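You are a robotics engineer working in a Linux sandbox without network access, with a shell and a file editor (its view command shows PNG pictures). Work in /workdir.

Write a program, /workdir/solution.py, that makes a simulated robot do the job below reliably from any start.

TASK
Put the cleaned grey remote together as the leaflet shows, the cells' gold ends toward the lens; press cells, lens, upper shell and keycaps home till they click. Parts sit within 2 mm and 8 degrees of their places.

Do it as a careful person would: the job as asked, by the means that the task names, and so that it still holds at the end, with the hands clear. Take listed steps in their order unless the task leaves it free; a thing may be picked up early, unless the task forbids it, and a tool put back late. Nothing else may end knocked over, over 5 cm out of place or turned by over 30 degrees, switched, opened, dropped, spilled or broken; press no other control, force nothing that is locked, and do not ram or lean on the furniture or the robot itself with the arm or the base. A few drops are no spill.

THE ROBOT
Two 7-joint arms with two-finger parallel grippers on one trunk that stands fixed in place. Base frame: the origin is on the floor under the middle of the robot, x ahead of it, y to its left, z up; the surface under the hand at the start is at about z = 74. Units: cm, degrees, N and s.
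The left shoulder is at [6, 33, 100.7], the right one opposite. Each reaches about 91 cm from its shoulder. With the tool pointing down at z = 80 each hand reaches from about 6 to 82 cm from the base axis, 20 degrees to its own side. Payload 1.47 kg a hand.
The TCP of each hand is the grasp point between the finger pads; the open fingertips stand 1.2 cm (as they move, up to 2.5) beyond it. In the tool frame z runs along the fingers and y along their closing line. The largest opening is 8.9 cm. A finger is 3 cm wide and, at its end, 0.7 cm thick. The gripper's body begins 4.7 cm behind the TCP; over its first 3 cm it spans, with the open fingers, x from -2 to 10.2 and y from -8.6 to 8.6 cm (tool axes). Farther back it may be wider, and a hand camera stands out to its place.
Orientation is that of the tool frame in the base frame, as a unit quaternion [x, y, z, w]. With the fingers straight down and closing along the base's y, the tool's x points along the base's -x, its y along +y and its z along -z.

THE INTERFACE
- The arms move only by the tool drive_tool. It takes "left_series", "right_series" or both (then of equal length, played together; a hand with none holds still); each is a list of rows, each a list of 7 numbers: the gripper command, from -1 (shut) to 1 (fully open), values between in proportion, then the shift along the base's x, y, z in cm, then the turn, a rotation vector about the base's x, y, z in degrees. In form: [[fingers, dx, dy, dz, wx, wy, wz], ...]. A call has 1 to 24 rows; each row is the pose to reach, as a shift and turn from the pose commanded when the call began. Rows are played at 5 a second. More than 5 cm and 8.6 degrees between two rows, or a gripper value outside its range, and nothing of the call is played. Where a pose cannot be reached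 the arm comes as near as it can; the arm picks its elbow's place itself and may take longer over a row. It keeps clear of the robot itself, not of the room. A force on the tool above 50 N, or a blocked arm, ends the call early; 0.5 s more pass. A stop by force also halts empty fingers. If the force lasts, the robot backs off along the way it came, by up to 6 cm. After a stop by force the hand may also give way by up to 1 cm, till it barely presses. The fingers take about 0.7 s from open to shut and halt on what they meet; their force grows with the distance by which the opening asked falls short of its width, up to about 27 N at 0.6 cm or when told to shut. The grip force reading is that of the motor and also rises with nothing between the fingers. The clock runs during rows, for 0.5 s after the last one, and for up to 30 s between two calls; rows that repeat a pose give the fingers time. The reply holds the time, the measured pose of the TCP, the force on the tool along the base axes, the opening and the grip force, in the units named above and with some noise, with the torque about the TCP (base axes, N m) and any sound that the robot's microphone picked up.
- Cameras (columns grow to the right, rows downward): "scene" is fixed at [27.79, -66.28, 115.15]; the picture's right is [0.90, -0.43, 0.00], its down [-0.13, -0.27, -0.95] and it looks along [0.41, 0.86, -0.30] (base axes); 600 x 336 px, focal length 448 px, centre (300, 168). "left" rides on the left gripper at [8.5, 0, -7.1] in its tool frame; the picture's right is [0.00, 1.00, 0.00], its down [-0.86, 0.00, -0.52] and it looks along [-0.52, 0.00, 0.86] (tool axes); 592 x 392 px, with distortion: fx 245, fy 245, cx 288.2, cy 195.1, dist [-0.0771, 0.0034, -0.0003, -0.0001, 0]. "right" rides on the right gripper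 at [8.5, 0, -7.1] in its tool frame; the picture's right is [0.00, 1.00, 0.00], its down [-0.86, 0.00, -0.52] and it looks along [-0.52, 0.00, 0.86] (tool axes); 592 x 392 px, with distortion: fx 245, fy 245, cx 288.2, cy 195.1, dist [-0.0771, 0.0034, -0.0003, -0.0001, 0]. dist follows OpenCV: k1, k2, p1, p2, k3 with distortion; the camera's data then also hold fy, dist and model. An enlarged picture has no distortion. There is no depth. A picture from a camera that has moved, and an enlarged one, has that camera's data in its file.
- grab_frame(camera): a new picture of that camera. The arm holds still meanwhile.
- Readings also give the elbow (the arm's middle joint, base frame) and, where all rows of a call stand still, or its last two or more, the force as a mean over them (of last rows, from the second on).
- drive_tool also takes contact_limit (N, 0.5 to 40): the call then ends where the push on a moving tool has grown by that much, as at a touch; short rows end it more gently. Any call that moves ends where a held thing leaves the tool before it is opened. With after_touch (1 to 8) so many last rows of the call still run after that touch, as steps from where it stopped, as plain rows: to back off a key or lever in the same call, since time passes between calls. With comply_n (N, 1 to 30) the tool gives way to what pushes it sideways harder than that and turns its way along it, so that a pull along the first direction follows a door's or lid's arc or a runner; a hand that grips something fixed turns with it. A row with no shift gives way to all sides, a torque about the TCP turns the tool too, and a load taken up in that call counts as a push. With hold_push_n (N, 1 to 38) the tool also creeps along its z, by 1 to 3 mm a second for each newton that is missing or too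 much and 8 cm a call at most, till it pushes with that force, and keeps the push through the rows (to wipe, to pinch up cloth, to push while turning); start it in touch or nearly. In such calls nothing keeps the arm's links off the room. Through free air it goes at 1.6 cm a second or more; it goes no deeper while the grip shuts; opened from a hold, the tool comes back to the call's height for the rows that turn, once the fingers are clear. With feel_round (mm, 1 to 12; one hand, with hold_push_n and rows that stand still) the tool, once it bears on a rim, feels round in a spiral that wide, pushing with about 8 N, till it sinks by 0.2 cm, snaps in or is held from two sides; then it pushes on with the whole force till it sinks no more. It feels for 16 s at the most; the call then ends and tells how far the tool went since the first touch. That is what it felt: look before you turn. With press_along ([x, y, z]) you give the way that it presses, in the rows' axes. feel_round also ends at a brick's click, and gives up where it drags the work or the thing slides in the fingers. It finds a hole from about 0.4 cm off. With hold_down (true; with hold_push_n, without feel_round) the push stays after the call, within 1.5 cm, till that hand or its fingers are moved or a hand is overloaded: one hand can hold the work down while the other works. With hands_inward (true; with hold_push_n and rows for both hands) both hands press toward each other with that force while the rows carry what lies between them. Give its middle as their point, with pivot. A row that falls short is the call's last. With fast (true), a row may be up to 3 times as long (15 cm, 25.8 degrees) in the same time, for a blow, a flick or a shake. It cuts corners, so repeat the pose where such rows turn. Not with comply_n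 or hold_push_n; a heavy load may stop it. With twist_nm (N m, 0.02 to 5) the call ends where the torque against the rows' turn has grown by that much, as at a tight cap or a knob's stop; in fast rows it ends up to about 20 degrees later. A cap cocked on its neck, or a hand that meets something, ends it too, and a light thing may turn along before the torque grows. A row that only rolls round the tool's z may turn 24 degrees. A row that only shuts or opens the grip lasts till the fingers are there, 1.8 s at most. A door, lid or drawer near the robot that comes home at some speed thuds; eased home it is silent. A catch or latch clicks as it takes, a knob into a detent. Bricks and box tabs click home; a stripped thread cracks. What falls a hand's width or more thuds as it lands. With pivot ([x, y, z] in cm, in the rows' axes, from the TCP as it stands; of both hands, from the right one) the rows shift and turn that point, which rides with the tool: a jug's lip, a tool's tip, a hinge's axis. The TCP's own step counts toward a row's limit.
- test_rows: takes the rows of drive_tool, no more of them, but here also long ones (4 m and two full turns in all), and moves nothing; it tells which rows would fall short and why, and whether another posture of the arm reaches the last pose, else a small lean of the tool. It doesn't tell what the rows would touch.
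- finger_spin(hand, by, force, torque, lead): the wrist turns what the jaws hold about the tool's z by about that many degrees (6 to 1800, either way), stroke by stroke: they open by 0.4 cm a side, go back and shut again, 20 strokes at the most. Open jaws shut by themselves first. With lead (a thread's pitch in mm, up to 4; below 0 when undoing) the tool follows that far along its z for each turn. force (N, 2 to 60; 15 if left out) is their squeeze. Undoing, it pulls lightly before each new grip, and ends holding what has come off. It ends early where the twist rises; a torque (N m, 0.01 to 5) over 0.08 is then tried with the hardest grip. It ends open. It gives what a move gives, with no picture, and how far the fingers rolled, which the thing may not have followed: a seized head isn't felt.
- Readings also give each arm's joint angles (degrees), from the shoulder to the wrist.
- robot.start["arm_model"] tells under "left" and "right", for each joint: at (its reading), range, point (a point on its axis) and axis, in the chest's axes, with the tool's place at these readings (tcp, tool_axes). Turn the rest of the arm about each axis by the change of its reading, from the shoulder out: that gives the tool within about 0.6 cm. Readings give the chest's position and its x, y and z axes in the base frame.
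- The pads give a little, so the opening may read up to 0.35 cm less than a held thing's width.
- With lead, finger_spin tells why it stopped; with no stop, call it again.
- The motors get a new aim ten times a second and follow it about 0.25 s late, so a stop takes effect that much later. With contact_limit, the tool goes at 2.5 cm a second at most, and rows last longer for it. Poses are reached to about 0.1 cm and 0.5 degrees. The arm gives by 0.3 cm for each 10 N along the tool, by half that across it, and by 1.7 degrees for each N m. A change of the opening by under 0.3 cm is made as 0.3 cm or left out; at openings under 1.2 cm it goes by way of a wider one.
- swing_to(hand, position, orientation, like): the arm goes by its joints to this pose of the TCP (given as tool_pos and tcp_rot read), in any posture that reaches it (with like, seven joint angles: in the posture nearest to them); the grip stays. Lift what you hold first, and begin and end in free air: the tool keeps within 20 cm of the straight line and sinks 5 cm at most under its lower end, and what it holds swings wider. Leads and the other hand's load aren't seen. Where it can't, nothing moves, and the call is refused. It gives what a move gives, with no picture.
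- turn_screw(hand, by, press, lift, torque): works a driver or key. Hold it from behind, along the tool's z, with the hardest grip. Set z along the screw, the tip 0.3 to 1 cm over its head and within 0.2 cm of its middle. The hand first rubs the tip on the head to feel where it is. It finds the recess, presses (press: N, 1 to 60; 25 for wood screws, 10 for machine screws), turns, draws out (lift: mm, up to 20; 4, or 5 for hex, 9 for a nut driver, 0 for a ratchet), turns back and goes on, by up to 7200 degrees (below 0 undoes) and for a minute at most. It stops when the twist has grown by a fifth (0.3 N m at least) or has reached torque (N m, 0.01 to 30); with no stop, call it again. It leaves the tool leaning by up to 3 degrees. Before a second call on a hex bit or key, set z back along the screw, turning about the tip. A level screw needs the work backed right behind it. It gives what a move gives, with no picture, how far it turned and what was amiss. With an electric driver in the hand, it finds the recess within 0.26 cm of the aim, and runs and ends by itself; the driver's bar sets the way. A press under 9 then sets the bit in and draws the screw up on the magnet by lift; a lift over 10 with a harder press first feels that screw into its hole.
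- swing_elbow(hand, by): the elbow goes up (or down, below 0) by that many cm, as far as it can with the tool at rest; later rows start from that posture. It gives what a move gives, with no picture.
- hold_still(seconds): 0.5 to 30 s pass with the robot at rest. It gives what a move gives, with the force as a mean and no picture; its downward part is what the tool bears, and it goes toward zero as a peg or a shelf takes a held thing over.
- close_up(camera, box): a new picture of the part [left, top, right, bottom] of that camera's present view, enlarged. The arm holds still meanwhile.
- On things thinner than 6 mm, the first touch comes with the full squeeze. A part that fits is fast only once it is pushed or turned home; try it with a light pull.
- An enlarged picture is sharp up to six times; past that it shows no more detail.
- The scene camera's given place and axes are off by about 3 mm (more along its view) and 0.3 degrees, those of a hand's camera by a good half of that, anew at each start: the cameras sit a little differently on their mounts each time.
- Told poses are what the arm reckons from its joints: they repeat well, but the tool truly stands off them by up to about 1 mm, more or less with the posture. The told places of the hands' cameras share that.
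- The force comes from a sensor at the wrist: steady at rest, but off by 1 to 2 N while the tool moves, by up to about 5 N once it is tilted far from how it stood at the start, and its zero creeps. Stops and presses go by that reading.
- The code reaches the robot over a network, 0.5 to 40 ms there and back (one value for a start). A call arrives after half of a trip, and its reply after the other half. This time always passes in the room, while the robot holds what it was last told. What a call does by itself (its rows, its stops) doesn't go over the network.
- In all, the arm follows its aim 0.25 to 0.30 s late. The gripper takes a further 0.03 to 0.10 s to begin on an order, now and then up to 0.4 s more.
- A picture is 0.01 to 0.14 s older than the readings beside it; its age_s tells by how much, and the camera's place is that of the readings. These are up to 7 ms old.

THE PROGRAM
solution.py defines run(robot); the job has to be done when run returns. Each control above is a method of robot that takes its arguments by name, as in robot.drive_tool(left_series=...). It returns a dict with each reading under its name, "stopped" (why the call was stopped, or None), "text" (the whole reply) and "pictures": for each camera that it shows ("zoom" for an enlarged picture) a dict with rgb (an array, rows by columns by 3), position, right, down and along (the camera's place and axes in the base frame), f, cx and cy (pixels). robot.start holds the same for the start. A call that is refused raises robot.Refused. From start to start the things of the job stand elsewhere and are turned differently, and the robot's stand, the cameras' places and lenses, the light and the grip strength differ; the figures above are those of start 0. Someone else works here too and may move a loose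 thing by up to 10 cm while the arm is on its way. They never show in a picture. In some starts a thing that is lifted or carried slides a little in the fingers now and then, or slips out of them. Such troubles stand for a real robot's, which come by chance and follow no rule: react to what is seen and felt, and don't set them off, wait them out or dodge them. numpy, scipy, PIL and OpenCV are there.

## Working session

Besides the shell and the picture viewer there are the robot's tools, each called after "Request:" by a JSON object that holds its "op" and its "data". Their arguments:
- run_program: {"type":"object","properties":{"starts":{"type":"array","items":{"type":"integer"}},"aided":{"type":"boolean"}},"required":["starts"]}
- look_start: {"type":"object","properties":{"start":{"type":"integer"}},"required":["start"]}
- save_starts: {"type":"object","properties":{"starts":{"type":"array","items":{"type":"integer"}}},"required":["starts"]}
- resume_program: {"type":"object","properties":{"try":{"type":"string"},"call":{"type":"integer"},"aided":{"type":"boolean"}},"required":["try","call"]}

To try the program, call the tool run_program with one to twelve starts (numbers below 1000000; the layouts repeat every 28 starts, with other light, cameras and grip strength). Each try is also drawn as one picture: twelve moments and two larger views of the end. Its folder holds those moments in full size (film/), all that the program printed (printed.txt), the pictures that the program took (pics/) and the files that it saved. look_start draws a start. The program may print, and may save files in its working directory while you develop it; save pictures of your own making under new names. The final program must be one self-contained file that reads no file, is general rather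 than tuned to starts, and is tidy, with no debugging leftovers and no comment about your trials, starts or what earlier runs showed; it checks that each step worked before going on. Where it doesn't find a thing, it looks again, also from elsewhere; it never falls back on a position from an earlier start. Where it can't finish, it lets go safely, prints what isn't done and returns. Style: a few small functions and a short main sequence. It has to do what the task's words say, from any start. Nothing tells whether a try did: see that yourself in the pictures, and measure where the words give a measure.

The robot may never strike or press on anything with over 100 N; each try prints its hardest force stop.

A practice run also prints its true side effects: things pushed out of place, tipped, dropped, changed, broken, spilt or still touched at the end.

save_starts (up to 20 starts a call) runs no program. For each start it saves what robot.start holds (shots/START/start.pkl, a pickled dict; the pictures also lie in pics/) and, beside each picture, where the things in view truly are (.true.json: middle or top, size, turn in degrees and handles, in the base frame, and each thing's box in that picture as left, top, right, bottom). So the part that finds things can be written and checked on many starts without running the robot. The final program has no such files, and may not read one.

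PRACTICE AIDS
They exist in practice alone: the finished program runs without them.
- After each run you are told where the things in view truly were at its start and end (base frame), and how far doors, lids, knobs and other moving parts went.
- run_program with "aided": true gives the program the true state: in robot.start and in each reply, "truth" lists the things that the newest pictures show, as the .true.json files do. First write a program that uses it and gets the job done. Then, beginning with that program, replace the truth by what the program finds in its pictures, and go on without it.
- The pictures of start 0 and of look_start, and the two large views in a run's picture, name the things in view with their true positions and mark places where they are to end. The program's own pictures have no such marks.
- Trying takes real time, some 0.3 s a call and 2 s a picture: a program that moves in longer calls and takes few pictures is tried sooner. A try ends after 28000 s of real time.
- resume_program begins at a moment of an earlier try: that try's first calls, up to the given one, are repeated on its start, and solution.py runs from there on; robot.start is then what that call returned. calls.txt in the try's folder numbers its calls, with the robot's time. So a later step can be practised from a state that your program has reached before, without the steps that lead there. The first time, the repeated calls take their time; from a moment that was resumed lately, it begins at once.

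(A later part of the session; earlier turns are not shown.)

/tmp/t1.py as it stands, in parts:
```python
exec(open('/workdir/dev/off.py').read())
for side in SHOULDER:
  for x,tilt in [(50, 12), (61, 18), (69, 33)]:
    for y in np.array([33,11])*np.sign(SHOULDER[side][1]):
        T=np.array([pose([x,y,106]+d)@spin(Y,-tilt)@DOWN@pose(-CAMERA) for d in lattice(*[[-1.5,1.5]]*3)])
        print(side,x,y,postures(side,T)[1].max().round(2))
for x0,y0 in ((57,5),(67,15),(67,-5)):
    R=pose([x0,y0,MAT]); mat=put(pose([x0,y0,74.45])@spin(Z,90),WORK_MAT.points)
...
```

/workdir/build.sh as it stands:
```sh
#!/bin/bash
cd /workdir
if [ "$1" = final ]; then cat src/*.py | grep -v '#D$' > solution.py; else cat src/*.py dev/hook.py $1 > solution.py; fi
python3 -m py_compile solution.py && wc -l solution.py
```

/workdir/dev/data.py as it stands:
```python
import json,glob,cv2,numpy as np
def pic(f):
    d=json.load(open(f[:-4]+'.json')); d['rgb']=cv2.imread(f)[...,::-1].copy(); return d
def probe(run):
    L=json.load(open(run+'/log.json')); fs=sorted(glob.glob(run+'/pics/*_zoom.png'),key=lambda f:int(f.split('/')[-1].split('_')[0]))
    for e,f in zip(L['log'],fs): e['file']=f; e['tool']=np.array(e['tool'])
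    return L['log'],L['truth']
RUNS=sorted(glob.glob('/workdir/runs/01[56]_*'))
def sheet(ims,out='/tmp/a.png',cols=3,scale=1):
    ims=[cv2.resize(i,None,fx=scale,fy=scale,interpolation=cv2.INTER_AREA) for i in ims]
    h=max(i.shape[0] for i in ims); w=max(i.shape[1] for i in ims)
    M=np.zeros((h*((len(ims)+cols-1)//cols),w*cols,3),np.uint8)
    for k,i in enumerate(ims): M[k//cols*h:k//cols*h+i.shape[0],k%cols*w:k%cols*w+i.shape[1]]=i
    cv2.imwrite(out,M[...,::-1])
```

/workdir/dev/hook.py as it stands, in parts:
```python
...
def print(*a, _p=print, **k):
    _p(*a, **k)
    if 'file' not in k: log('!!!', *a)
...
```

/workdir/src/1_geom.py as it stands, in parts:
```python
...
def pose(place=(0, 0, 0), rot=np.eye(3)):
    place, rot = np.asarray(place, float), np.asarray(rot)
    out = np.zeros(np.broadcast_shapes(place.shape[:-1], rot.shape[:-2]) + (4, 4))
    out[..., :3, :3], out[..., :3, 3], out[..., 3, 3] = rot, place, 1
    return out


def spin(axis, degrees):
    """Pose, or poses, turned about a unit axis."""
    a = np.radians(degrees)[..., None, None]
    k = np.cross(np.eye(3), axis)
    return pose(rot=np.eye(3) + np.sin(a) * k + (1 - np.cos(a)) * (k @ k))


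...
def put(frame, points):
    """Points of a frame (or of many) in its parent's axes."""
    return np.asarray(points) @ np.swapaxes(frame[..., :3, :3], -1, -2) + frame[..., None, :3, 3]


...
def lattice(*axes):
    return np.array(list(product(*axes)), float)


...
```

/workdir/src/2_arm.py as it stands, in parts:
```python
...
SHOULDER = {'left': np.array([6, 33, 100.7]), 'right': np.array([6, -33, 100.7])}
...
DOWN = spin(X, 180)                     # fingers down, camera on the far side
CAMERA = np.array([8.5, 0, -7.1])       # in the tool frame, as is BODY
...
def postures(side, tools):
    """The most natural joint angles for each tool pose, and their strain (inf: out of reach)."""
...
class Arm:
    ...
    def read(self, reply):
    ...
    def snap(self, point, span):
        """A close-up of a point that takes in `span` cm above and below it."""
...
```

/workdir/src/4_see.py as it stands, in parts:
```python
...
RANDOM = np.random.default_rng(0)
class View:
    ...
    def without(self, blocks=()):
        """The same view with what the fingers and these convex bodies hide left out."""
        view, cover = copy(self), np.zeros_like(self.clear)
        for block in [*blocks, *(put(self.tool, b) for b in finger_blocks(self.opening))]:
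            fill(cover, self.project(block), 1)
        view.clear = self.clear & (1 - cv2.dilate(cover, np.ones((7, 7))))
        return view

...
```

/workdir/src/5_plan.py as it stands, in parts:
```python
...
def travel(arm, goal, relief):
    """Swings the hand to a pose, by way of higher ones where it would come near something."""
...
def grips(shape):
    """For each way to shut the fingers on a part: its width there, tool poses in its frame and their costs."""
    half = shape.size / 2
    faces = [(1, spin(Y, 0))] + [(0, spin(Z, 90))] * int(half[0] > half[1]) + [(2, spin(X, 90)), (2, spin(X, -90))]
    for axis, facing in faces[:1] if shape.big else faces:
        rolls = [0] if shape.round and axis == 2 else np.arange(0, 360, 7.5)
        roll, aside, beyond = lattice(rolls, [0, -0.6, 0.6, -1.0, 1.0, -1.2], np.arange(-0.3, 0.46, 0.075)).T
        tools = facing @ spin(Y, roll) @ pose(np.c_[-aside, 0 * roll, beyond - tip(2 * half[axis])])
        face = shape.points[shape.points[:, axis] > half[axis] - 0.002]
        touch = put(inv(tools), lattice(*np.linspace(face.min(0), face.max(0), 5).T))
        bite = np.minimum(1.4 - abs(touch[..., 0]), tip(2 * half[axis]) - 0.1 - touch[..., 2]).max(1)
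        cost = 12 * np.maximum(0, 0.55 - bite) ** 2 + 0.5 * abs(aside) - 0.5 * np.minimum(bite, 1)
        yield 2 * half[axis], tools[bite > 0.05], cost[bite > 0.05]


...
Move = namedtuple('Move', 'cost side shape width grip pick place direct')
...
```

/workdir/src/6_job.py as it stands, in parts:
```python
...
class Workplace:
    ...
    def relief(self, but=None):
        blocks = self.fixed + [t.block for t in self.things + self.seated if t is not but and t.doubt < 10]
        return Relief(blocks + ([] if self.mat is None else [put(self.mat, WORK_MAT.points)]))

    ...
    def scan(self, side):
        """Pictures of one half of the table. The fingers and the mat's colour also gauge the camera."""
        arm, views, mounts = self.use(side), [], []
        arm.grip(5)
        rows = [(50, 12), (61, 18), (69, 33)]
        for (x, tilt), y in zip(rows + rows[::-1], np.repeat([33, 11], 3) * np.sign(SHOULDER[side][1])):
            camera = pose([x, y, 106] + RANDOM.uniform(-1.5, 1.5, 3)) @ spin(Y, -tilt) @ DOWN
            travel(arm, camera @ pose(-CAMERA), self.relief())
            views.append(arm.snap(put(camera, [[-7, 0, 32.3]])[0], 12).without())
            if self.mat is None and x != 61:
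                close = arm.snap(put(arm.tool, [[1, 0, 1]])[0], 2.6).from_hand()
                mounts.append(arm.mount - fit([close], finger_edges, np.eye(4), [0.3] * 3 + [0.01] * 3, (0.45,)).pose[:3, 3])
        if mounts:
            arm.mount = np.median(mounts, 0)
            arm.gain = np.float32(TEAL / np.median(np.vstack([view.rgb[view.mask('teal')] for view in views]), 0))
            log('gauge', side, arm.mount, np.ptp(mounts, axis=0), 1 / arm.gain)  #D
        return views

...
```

View /tmp/a.png

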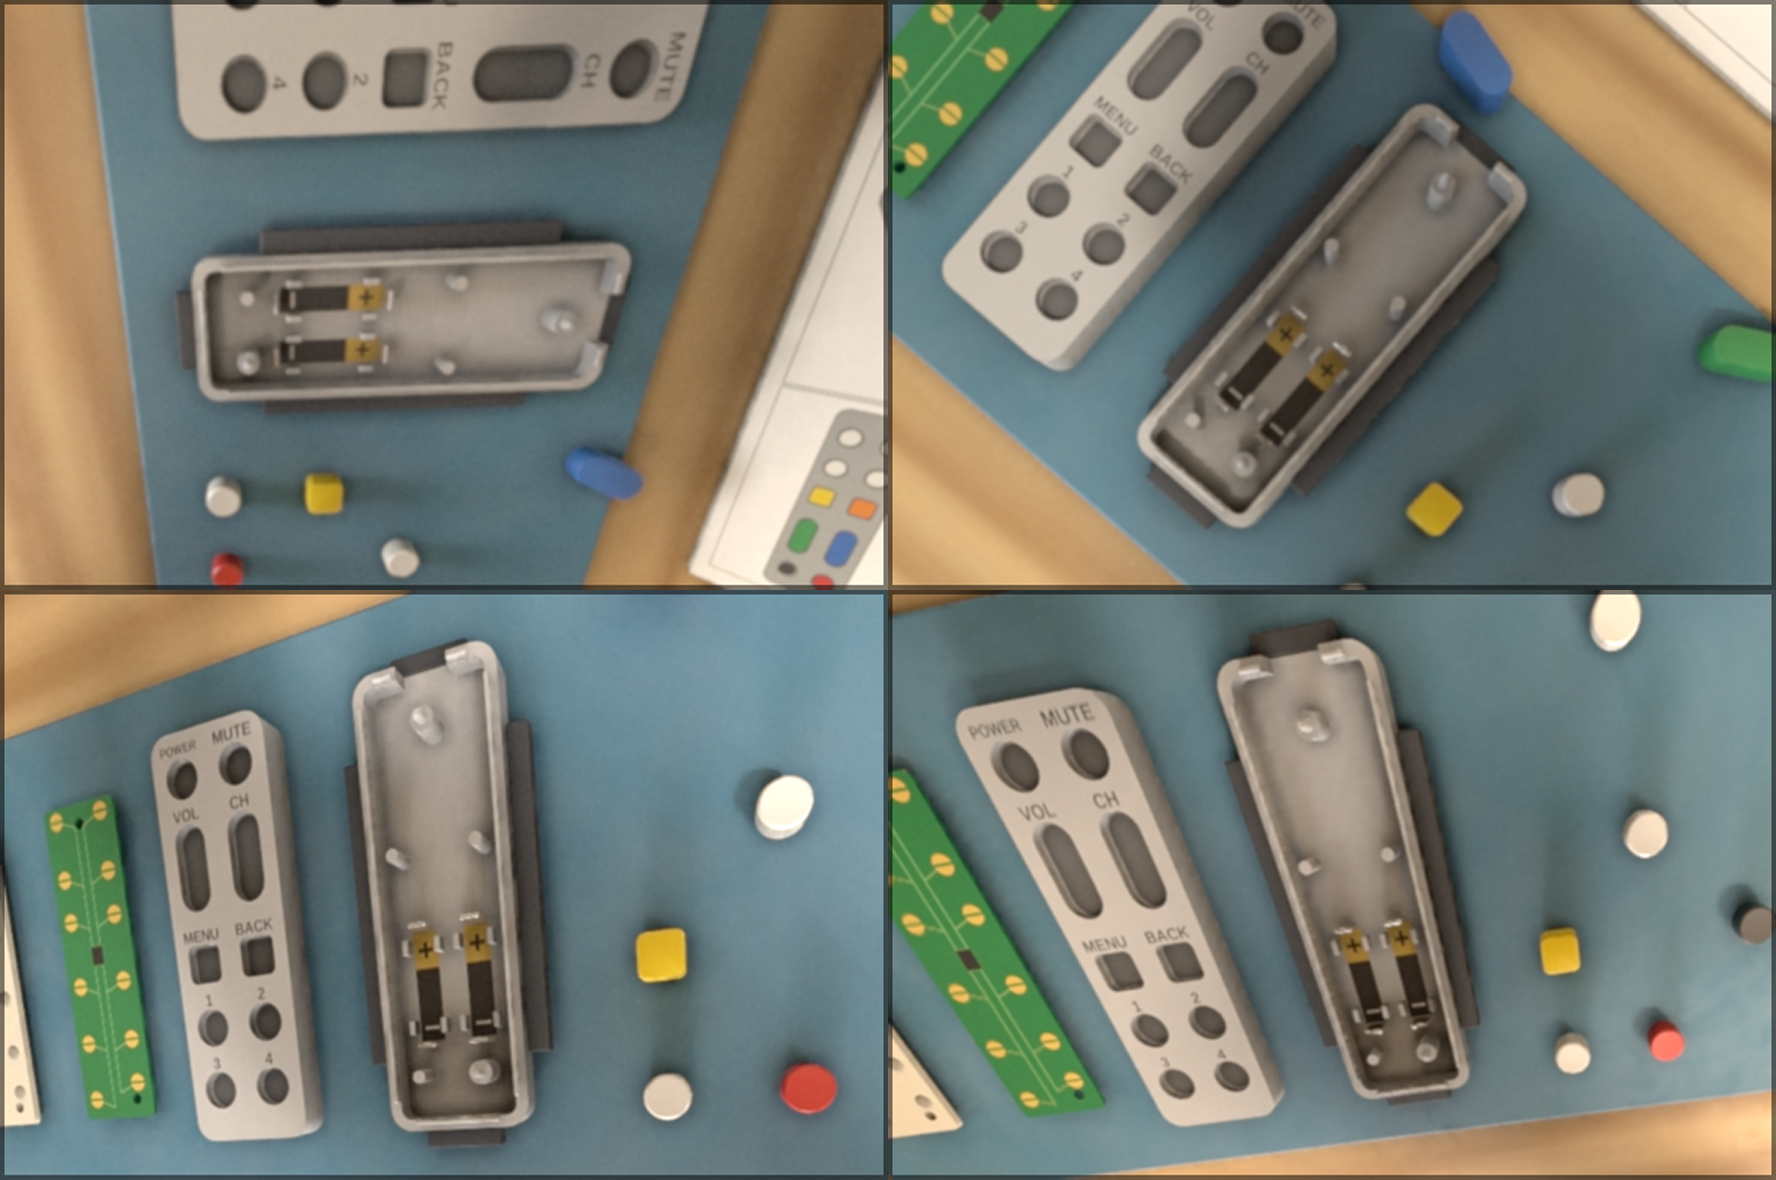

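```bash
cd /workdir; python3 - <<'E'
import re
p='src/5_plan.py'; s=open(p).read()
s=s.replace("""    for axis, facing in faces[:1] if shape.big else faces:
""","""    for axis, facing in [faces[0], (1, spin(Z, 180))] if shape.big else faces:
""")
s=s.replace("""        for side in SHOULDER:
            cost = costs + take[side][0] + 0.7 * (side != busy)
            picks.append((side, width, holds[np.isfinite(cost)], cost[np.isfinite(cost)], take[side][1][np.isfinite(cost)]))
            i = (cost + give[side][0]).argmin()
            moves.append(Move(cost[i] + give[side][0][i], side, shape, width, holds[i], take[side][1][i], give[side][1][i], True))
""","""        lengthwise = part.drop and abs(part.seat[0] @ holds[0, :, 1]) > 0.9      # no room for that in the lower shell
        for side in SHOULDER:
            cost = costs + take[side][0] + 0.7 * (side != busy)
            free = np.isfinite(cost)
            picks.append((side, width, holds[free], cost[free], take[side][1][free]))
            cost = cost + give[side][0] + (np.inf if lengthwise else 0)
            i = cost.argmin()
            moves.append(Move(cost[i], side, shape, width, holds[i], take[side][1][i], give[side][1][i], True))
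""")
open(p,'w').write(s)
p='src/6_job.py'; s=open(p).read()
s=s.replace("(61, 18)","(59, 20)").replace("x != 61","x != 59")
open(p,'w').write(s)
E
sed -i 's/(61, 18)/(59, 20)/' /tmp/t1.py; python3 /tmp/t1.py | grep -v keycap; ./build.sh
```

```text
left 50 33.0 0.39
left 50 11.0 0.68
left 59 33.0 0.1
left 59 11.0 inf
left 69 33.0 0.25
left 69 11.0 0.84
right 50 -33.0 0.39
right 50 -11.0 0.68
right 59 -33.0 0.1
right 59 -11.0 inf
right 69 -33.0 0.25
right 69 -11.0 0.84
57 5 cell right 4.0 1.05 True [-0.     0.     2.187] tilts 0 0 tips 0.53 0.3s press 0.1 tilt 0
57 5 cell right 3.5 1.05 True [0.    0.    2.187] tilts 0 0 tips 0.53 0.3s press 0.1 tilt 0
57 5 lens right 5.4 1.99 True [ 0.    -0.     2.499] tilts 8 8 tips 0.57 0.3s press 1.4 tilt 10
57 5 circuit board left 3.2 4.4 True [-0.    -0.     2.044] tilts 0 0 tips 1.30 0.1s press 0.1 tilt 0
57 5 key mat left 1.9 4.4 True [-0.    -0.     1.969] tilts 0 0 tips 1.47 0.1s press 0.1 tilt 0
57 5 upper shell left 0.3 5.8 True [-0.    -0.     1.748] tilts 0 0 tips 1.58 0.2s press 0.1 tilt 0
67 15 cell left 5.2 1.05 True [-1.2    0.     2.187] tilts 23 23 tips 0.49 0.3s press 0.1 tilt 0
67 15 cell left 8.6 1.05 True [-1.2    0.     2.187] tilts 38 38 tips 0.46 0.2s press 0.1 tilt 0
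67 15 lens left 8.8 1.99 True [-0.6   -0.     2.724] tilts 30 30 tips 0.55 0.2s press 1.3 tilt 10
67 15 circuit board left 3.2 4.4 True [-0.    -0.     2.044] tilts 0 0 tips 1.30 0.1s press 0.1 tilt 0
67 15 key mat left 1.8 4.4 True [-0.    -0.     1.969] tilts 0 0 tips 1.47 0.1s press 0.1 tilt 0
67 15 upper shell left 0.3 5.8 True [-0.    -0.     1.748] tilts 0 0 tips 1.58 0.1s press 0.1 tilt 0
67 -5 cell right 3.5 1.05 True [0.    0.    2.187] tilts 0 0 tips 0.53 0.3s press 0.1 tilt 0
67 -5 cell right 3.6 1.05 True [0.    0.    2.187] tilts 0 0 tips 0.53 0.3s press 0.1 tilt 0
67 -5 lens right 5.5 1.99 True [-0.    -0.     2.649] tilts 15 15 tips 0.55 0.3s press 2.0 tilt 20
67 -5 circuit board left 4.9 4.4 True [ 1.    -0.     2.044] tilts 0 0 tips 1.30 0.1s press 1.4 tilt 10
67 -5 key mat left 3.4 4.4 True [-0.6   -0.     2.044] tilts 8 8 tips 1.45 0.1s press 1.4 tilt 10
67 -5 upper shell left 1.1 5.8 True [0.    0.    1.823] tilts 8 8 tips 1.48 0.2s press 1.4 tilt 10
1198 solution.py
```

```bash
cd /workdir; sed -i 's/(59, 20)/(59, 23)/' /tmp/t1.py src/6_job.py; python3 /tmp/t1.py | head -6; ./build.sh
```

```text
left 50 33.0 0.39
left 50 11.0 0.68
left 59 33.0 0.11
left 59 11.0 inf
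left 69 33.0 0.25
left 69 11.0 0.84
1198 solution.py
```

Request:
{"op": "run_program", "data": {"starts": [5,12], "aided": true}}

```text
start 5: the program ran to its end; ended at 33 s after 36 calls; force stops 0; side effects: none; picture: runs/017_start5/film.png
truly, at the start (base frame, cm): green circuit board middle [57.0, 28.0, 75.7], turned -90.0 degrees; cream key mat middle [57.0, 36.0, 75.7], turned -90.0 degrees; black and gold cell middle [66.0, -13.8, 75.4], turned -86.0 degrees; black and gold cell middle [73.0, -25.0, 74.5], turned 121.0 degrees; dark red lens middle [54.3, -20.4, 75.3], turned -145.0 degrees; upper remote shell middle [57.0, 19.8, 75.6], turned -90.0 degrees; round red keycap middle [49.0, -2.5, 75.5], turned -90.0 degrees; round black keycap middle [54.0, -6.5, 75.5], turned -90.0 degrees; long blue keycap middle [63.0, 2.0, 75.5], turned -90.0 degrees; long green keycap middle [66.5, -2.7, 75.5], turned -49.0 degrees; square orange keycap middle [49.0, -11.0, 75.5], turned -90.0 degrees; square yellow keycap middle [54.0, 2.0, 75.5], turned -90.0 degrees; round white keycap middle [49.0, 2.0, 75.5], turned -90.0 degrees; round white keycap middle [58.2, -2.0, 75.5], turned -90.0 degrees; round white keycap middle [54.5, -11.0, 75.5], turned -90.0 degrees; round white keycap middle [63.1, -7.9, 75.5], turned 141.0 degrees
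truly, at the end (base frame, cm): green circuit board middle [57.0, 28.0, 75.7], turned -90.0 degrees; cream key mat middle [57.0, 36.0, 75.7], turned -90.0 degrees; black and gold cell middle [66.0, -13.8, 75.4], turned -86.0 degrees; black and gold cell middle [73.0, -25.0, 74.5], turned 121.0 degrees; dark red lens middle [54.3, -20.4, 75.3], turned -145.0 degrees; upper remote shell middle [57.0, 19.8, 75.6], turned -90.0 degrees; round red keycap middle [49.0, -2.5, 75.5], turned -90.0 degrees; round black keycap middle [54.0, -6.5, 75.5], turned -90.0 degrees; long blue keycap middle [63.0, 2.0, 75.5], turned -90.0 degrees; long green keycap middle [66.5, -2.7, 75.5], turned -49.0 degrees; square orange keycap middle [49.0, -11.0, 75.5], turned -90.0 degrees; square yellow keycap middle [54.0, 2.0, 75.5], turned -90.0 degrees; round white keycap middle [49.0, 2.0, 75.5], turned -90.0 degrees; round white keycap middle [58.2, -2.0, 75.5], turned -90.0 degrees; round white keycap middle [54.5, -11.0, 75.5], turned -90.0 degrees; round white keycap middle [63.1, -7.9, 75.5], turned 141.0 degrees
Traceback (most recent call last):
  File "solution.py", line 1195, in run
    try: _run(_Robot(robot))
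         ~~~~^^^^^^^^^^^^^^^
  File "solution.py", line 1139, in run
    place.find_remote()
    ~~~~~~~~~~~~~~~~~^^
  File "solution.py", line 958, in find_remote
    shell = self.find(LOWER, 'white')
  File "solution.py", line 954, in find
    self.survey()
    ~~~~~~~~~~~^^
  File "solution.py", line 865, in survey
    self.things += small_things(views, self.relief())
                                       ~~~~~~~~~~~^^
  File "solution.py", line 820, in relief
    return Relief(blocks + ([] if self.mat is None else [put(self.mat, WORK_MAT.points)]))
  File "solution.py", line 592, in __init__
    fill(self.height, (block[:, :2] - self.CORNER) / self.CELL, block[:, 2].max())
    ~~~~^^^^^^^^^^^^^^^^^^^^^^^^^^^^^^^^^^^^^^^^^^^^^^^^^^^^^^^^^^^^^^^^^^^^^^^^^^
  File "solution.py", line 86, in fill
    cv2.fillConvexPoly(image, hull, value, cv2.LINE_8, 4)
    ~~~~~~~~~~~~~~~~~~^^^^^^^^^^^^^^^^^^^^^^^^^^^^^^^^^^^
cv2.error: OpenCV(4.12.0) :-1: error: (-5:Bad argument) in function 'fillConvexPoly'
> Overload resolution failed:
>  - Scalar value for argument 'color' is not numeric
>  - Scalar value for argument 'color' is not numeric


seated 0 calls 36 robot s 33 real s 28

start 12: the program ran to its end; ended at 31 s after 36 calls; force stops 0; side effects: none; picture: runs/017_start12/film.png
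truly, at the start (base frame, cm): green circuit board middle [62.0, 33.0, 75.7], turned -90.0 degrees; cream key mat middle [62.0, 41.0, 75.7], turned -90.0 degrees; black and gold cell middle [71.3, -9.2, 75.4], turned 92.0 degrees; black and gold cell middle [53.3, -15.4, 75.4], turned 5.0 degrees; dark red lens middle [56.4, -15.1, 75.3], turned 105.0 degrees; upper remote shell middle [62.0, 24.8, 75.6], turned -90.0 degrees; round red keycap middle [54.0, 2.5, 75.5], turned -90.0 degrees; round black keycap middle [59.0, -1.5, 75.5], turned -90.0 degrees; long blue keycap middle [66.9, 3.6, 75.5], turned -167.0 degrees; long green keycap middle [70.8, 3.6, 75.5], turned -153.0 degrees; square orange keycap middle [54.0, -6.0, 75.5], turned -90.0 degrees; square yellow keycap middle [59.0, 7.0, 75.5], turned -90.0 degrees; round white keycap middle [54.0, 7.0, 75.5], turned -90.0 degrees; round white keycap middle [63.2, 3.0, 75.5], turned -90.0 degrees; round white keycap middle [59.5, -6.0, 75.5], turned -90.0 degrees; round white keycap middle [72.6, -2.0, 75.5], turned 118.0 degrees
truly, at the end (base frame, cm): green circuit board middle [62.0, 33.0, 75.7], turned -90.0 degrees; cream key mat middle [62.0, 41.0, 75.7], turned -90.0 degrees; black and gold cell middle [71.3, -9.2, 75.4], turned 92.0 degrees; black and gold cell middle [53.3, -15.4, 75.4], turned 5.0 degrees; dark red lens middle [56.4, -15.1, 75.3], turned 105.0 degrees; upper remote shell middle [62.0, 24.8, 75.6], turned -90.0 degrees; round red keycap middle [54.0, 2.5, 75.5], turned -90.0 degrees; round black keycap middle [59.0, -1.5, 75.5], turned -90.0 degrees; long blue keycap middle [66.9, 3.6, 75.5], turned -167.0 degrees; long green keycap middle [70.8, 3.6, 75.5], turned -153.0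 degrees; square orange keycap middle [54.0, -6.0, 75.5], turned -90.0 degrees; square yellow keycap middle [59.0, 7.0, 75.5], turned -90.0 degrees; round white keycap middle [54.0, 7.0, 75.5], turned -90.0 degrees; round white keycap middle [63.2, 3.0, 75.5], turned -90.0 degrees; round white keycap middle [59.5, -6.0, 75.5], turned -90.0 degrees; round white keycap middle [72.6, -2.0, 75.5], turned 118.0 degrees
Traceback (most recent call last):
  File "solution.py", line 1195, in run
    try: _run(_Robot(robot))
         ~~~~^^^^^^^^^^^^^^^
  File "solution.py", line 1139, in run
    place.find_remote()
    ~~~~~~~~~~~~~~~~~^^
  File "solution.py", line 958, in find_remote
    shell = self.find(LOWER, 'white')
  File "solution.py", line 954, in find
    self.survey()
    ~~~~~~~~~~~^^
  File "solution.py", line 865, in survey
    self.things += small_things(views, self.relief())
                                       ~~~~~~~~~~~^^
  File "solution.py", line 820, in relief
    return Relief(blocks + ([] if self.mat is None else [put(self.mat, WORK_MAT.points)]))
  File "solution.py", line 592, in __init__
    fill(self.height, (block[:, :2] - self.CORNER) / self.CELL, block[:, 2].max())
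    ~~~~^^^^^^^^^^^^^^^^^^^^^^^^^^^^^^^^^^^^^^^^^^^^^^^^^^^^^^^^^^^^^^^^^^^^^^^^^^
  File "solution.py", line 86, in fill
    cv2.fillConvexPoly(image, hull, value, cv2.LINE_8, 4)
    ~~~~~~~~~~~~~~~~~~^^^^^^^^^^^^^^^^^^^^^^^^^^^^^^^^^^^
cv2.error: OpenCV(4.12.0) :-1: error: (-5:Bad argument) in function 'fillConvexPoly'
> Overload resolution failed:
>  - Scalar value for argument 'color' is not numeric
>  - Scalar value for argument 'color' is not numeric


seated 0 calls 36 robot s 31 real s 27
```

```bash
cd /workdir; sed -i 's/fill(self.height, (block\[:, :2\] - self.CORNER) \/ self.CELL, block\[:, 2\].max())/fill(self.height, (block[:, :2] - self.CORNER) \/ self.CELL, float(block[:, 2].max()))/' src/5_plan.py; cat runs/017_start5/dev.log; cat > /tmp/t2.py <<'E'
exec(open('/workdir/dev/off.py').read())
for x,tilt in [(50, 12), (59, 23),(59,18),(60,20),(69, 33)]:
    D=lattice(*[[-1.5,1.5]]*3)
    T=np.array([pose([x,11,106]+d)@spin(Y,-tilt)@DOWN@pose(-CAMERA) for d in D])
    q,s=postures('left',T); print(x,tilt,s.round(2),q[0].round())
E
python3 /tmp/t2.py
```

```text
[18 18s] gauge left [-0.05  0.08 -0.06] [0.06 0.03 0.05] [188.69 203.51 212.95]
[36 33s] gauge right [ 0.03 -0.14 -0.17] [0.05 0.05 0.07] [148.86 155.27 161.83]
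[36 33s] region [84.78 18.81 75.2 ] 1015 0.02
[36 33s] region [57.07 10.06 75.2 ] 130 0.0
[36 33s] region [57.18 19.89 75.2 ] 105 0.0
[36 33s] region [57.14 28.17 75.2 ] 66 0.97
[36 33s] region [57.11 36.16 75.2 ] 71 0.0
[36 33s] !!! Traceback (most recent call last):
  File "solution.py", line 1195, in run
    try: _run(_Robot(robot))
         ~~~~^^^^^^^^^^^^^^^
  File "solution.py", line 1139, in run
    place.find_remote()
    ~~~~~~~~~~~~~~~~~^^
  File "solution.py", line 958, in find_remote
    shell = self.find(LOWER, 'white')
  File "solution.py", line 954, in find
    self.survey()
    ~~~~~~~~~~~^^
  File "solution.py", line 865, in survey
    self.things += small_things(views, self.relief())
                                       ~~~~~~~~~~~^^
  File "solution.py", line 820, in relief
    return Relief(blocks + ([] if self.mat is None else [put(self.mat, WORK_MAT.points)]))
  File "solution.py", line 592, in __init__
    fill(self.height, (block[:, :2] - self.CORNER) / self.CELL, block[:, 2].max())
    ~~~~^^^^^^^^^^^^^^^^^^^^^^^^^^^^^^^^^^^^^^^^^^^^^^^^^^^^^^^^^^^^^^^^^^^^^^^^^^
  File "solution.py", line 86, in fill
    cv2.fillConvexPoly(image, hull, value, cv2.LINE_8, 4)
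    ~~~~~~~~~~~~~~~~~~^^^^^^^^^^^^^^^^^^^^^^^^^^^^^^^^^^^
cv2.error: OpenCV(4.12.0) :-1: error: (-5:Bad argument) in function 'fillConvexPoly'
> Overload resolution failed:
>  - Scalar value for argument 'color' is not numeric
>  - Scalar value for argument 'color' is not numeric


[36 33s] !!! seated 0 calls 36 robot s 33 real s 28
50 12 [0.55 0.5  0.43 0.4  0.68 0.6  0.51 0.46] [  9. -16.  26. 136.   0.  48.  35.]
59 23 [0.73 0.78 0.64 0.77 0.6  1.24 1.18  inf] [ 15.  -1.  15. 129. -20.  34.  45.]
59 18 [ inf 1.52 1.19 0.98 1.18 1.63  inf  inf] [-56.  -9.  84. 126.   0.  39.  29.]
60 20 [ inf  inf 1.49 1.14 0.98 1.32 1.33  inf] [115.  10. -87. 126.   0.  36.  29.]
69 33 [0.84 0.81 0.82 0.77 0.69 0.66 0.67 0.61] [ 66.  21. -45. 115.   0.  20.  27.]
```

```bash
cd /workdir; python3 - <<'E'
p='src/6_job.py'; s=open(p).read()
s=s.replace("""            camera = pose([x, y, 106] + RANDOM.uniform(-1.5, 1.5, 3)) @ spin(Y, -tilt) @ DOWN
            travel(arm, camera @ pose(-CAMERA), self.relief())
            views.append(arm.snap(put(camera, [[-7, 0, 32.3]])[0], 12).without())
""","""            tools = pose([x, y, 106] + RANDOM.uniform(-2, 2, (12, 3))) @ spin(Y, -tilt) @ DOWN @ pose(-CAMERA)
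            travel(arm, tools[postures(side, tools)[1].argmin()], self.relief())
            views.append(arm.snap(put(arm.tool, [CAMERA + [-7, 0, 32.3]])[0], 12).without())
""")
open(p,'w').write(s)
E
./build.sh
```

```text
1198 solution.py
```

Request:
{"op": "run_program", "data": {"starts": [5], "aided": true}}

```text
start 5: the program ran to its end; ended at 1138 s after 903 calls; force stops 0; side effects: none; picture: runs/018_start5/film.png
truly, at the start (base frame, cm): green circuit board middle [57.0, 28.0, 75.7], turned -90.0 degrees; cream key mat middle [57.0, 36.0, 75.7], turned -90.0 degrees; black and gold cell middle [66.0, -13.8, 75.4], turned -86.0 degrees; black and gold cell middle [73.0, -25.0, 74.5], turned 121.0 degrees; dark red lens middle [54.3, -20.4, 75.3], turned -145.0 degrees; upper remote shell middle [57.0, 19.8, 75.6], turned -90.0 degrees; round red keycap middle [49.0, -2.5, 75.5], turned -90.0 degrees; round black keycap middle [54.0, -6.5, 75.5], turned -90.0 degrees; long blue keycap middle [63.0, 2.0, 75.5], turned -90.0 degrees; long green keycap middle [66.5, -2.7, 75.5], turned -49.0 degrees; square orange keycap middle [49.0, -11.0, 75.5], turned -90.0 degrees; square yellow keycap middle [54.0, 2.0, 75.5], turned -90.0 degrees; round white keycap middle [49.0, 2.0, 75.5], turned -90.0 degrees; round white keycap middle [58.2, -2.0, 75.5], turned -90.0 degrees; round white keycap middle [54.5, -11.0, 75.5], turned -90.0 degrees; round white keycap middle [63.1, -7.9, 75.5], turned 141.0 degrees
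truly, at the end (base frame, cm): green circuit board middle [57.1, 10.0, 76.5], turned -90.0 degrees; cream key mat middle [57.1, 10.0, 76.7], turned -90.0 degrees; black and gold cell middle [54.0, 8.9, 75.7], turned -90.0 degrees; black and gold cell middle [54.0, 11.1, 75.7], turned -91.0 degrees; dark red lens middle [65.4, 10.0, 75.6], turned -90.0 degrees; upper remote shell middle [57.0, 10.0, 76.9], turned -90.0 degrees; round red keycap middle [63.9, 11.4, 77.9], turned -68.0 degrees; round black keycap middle [63.9, 8.6, 77.9], turned -62.0 degrees; long blue keycap middle [60.2, 11.4, 77.9], turned -89.0 degrees; long green keycap middle [60.2, 8.6, 77.9], turned -90.0 degrees; square orange keycap middle [56.1, 11.4, 77.9], turned 0.0 degrees; square yellow keycap middle [56.1, 8.6, 77.9], turned -90.0 degrees; round white keycap middle [53.3, 8.6, 77.9], turned -62.0 degrees; round white keycap middle [53.3, 11.4, 77.9], turned -64.0 degrees; round white keycap middle [50.5, 8.7, 77.9], turned -73.0 degrees; round white keycap middle [50.5, 11.5, 77.9], turned 147.0 degrees
cell: it does not click home
cell: there is no room to take hold
cell: it no longer lies where it was
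cell: there is no room to take hold
cell: it does not go into its seat
seated 16 calls 903 robot s 1138 real s 1229
```

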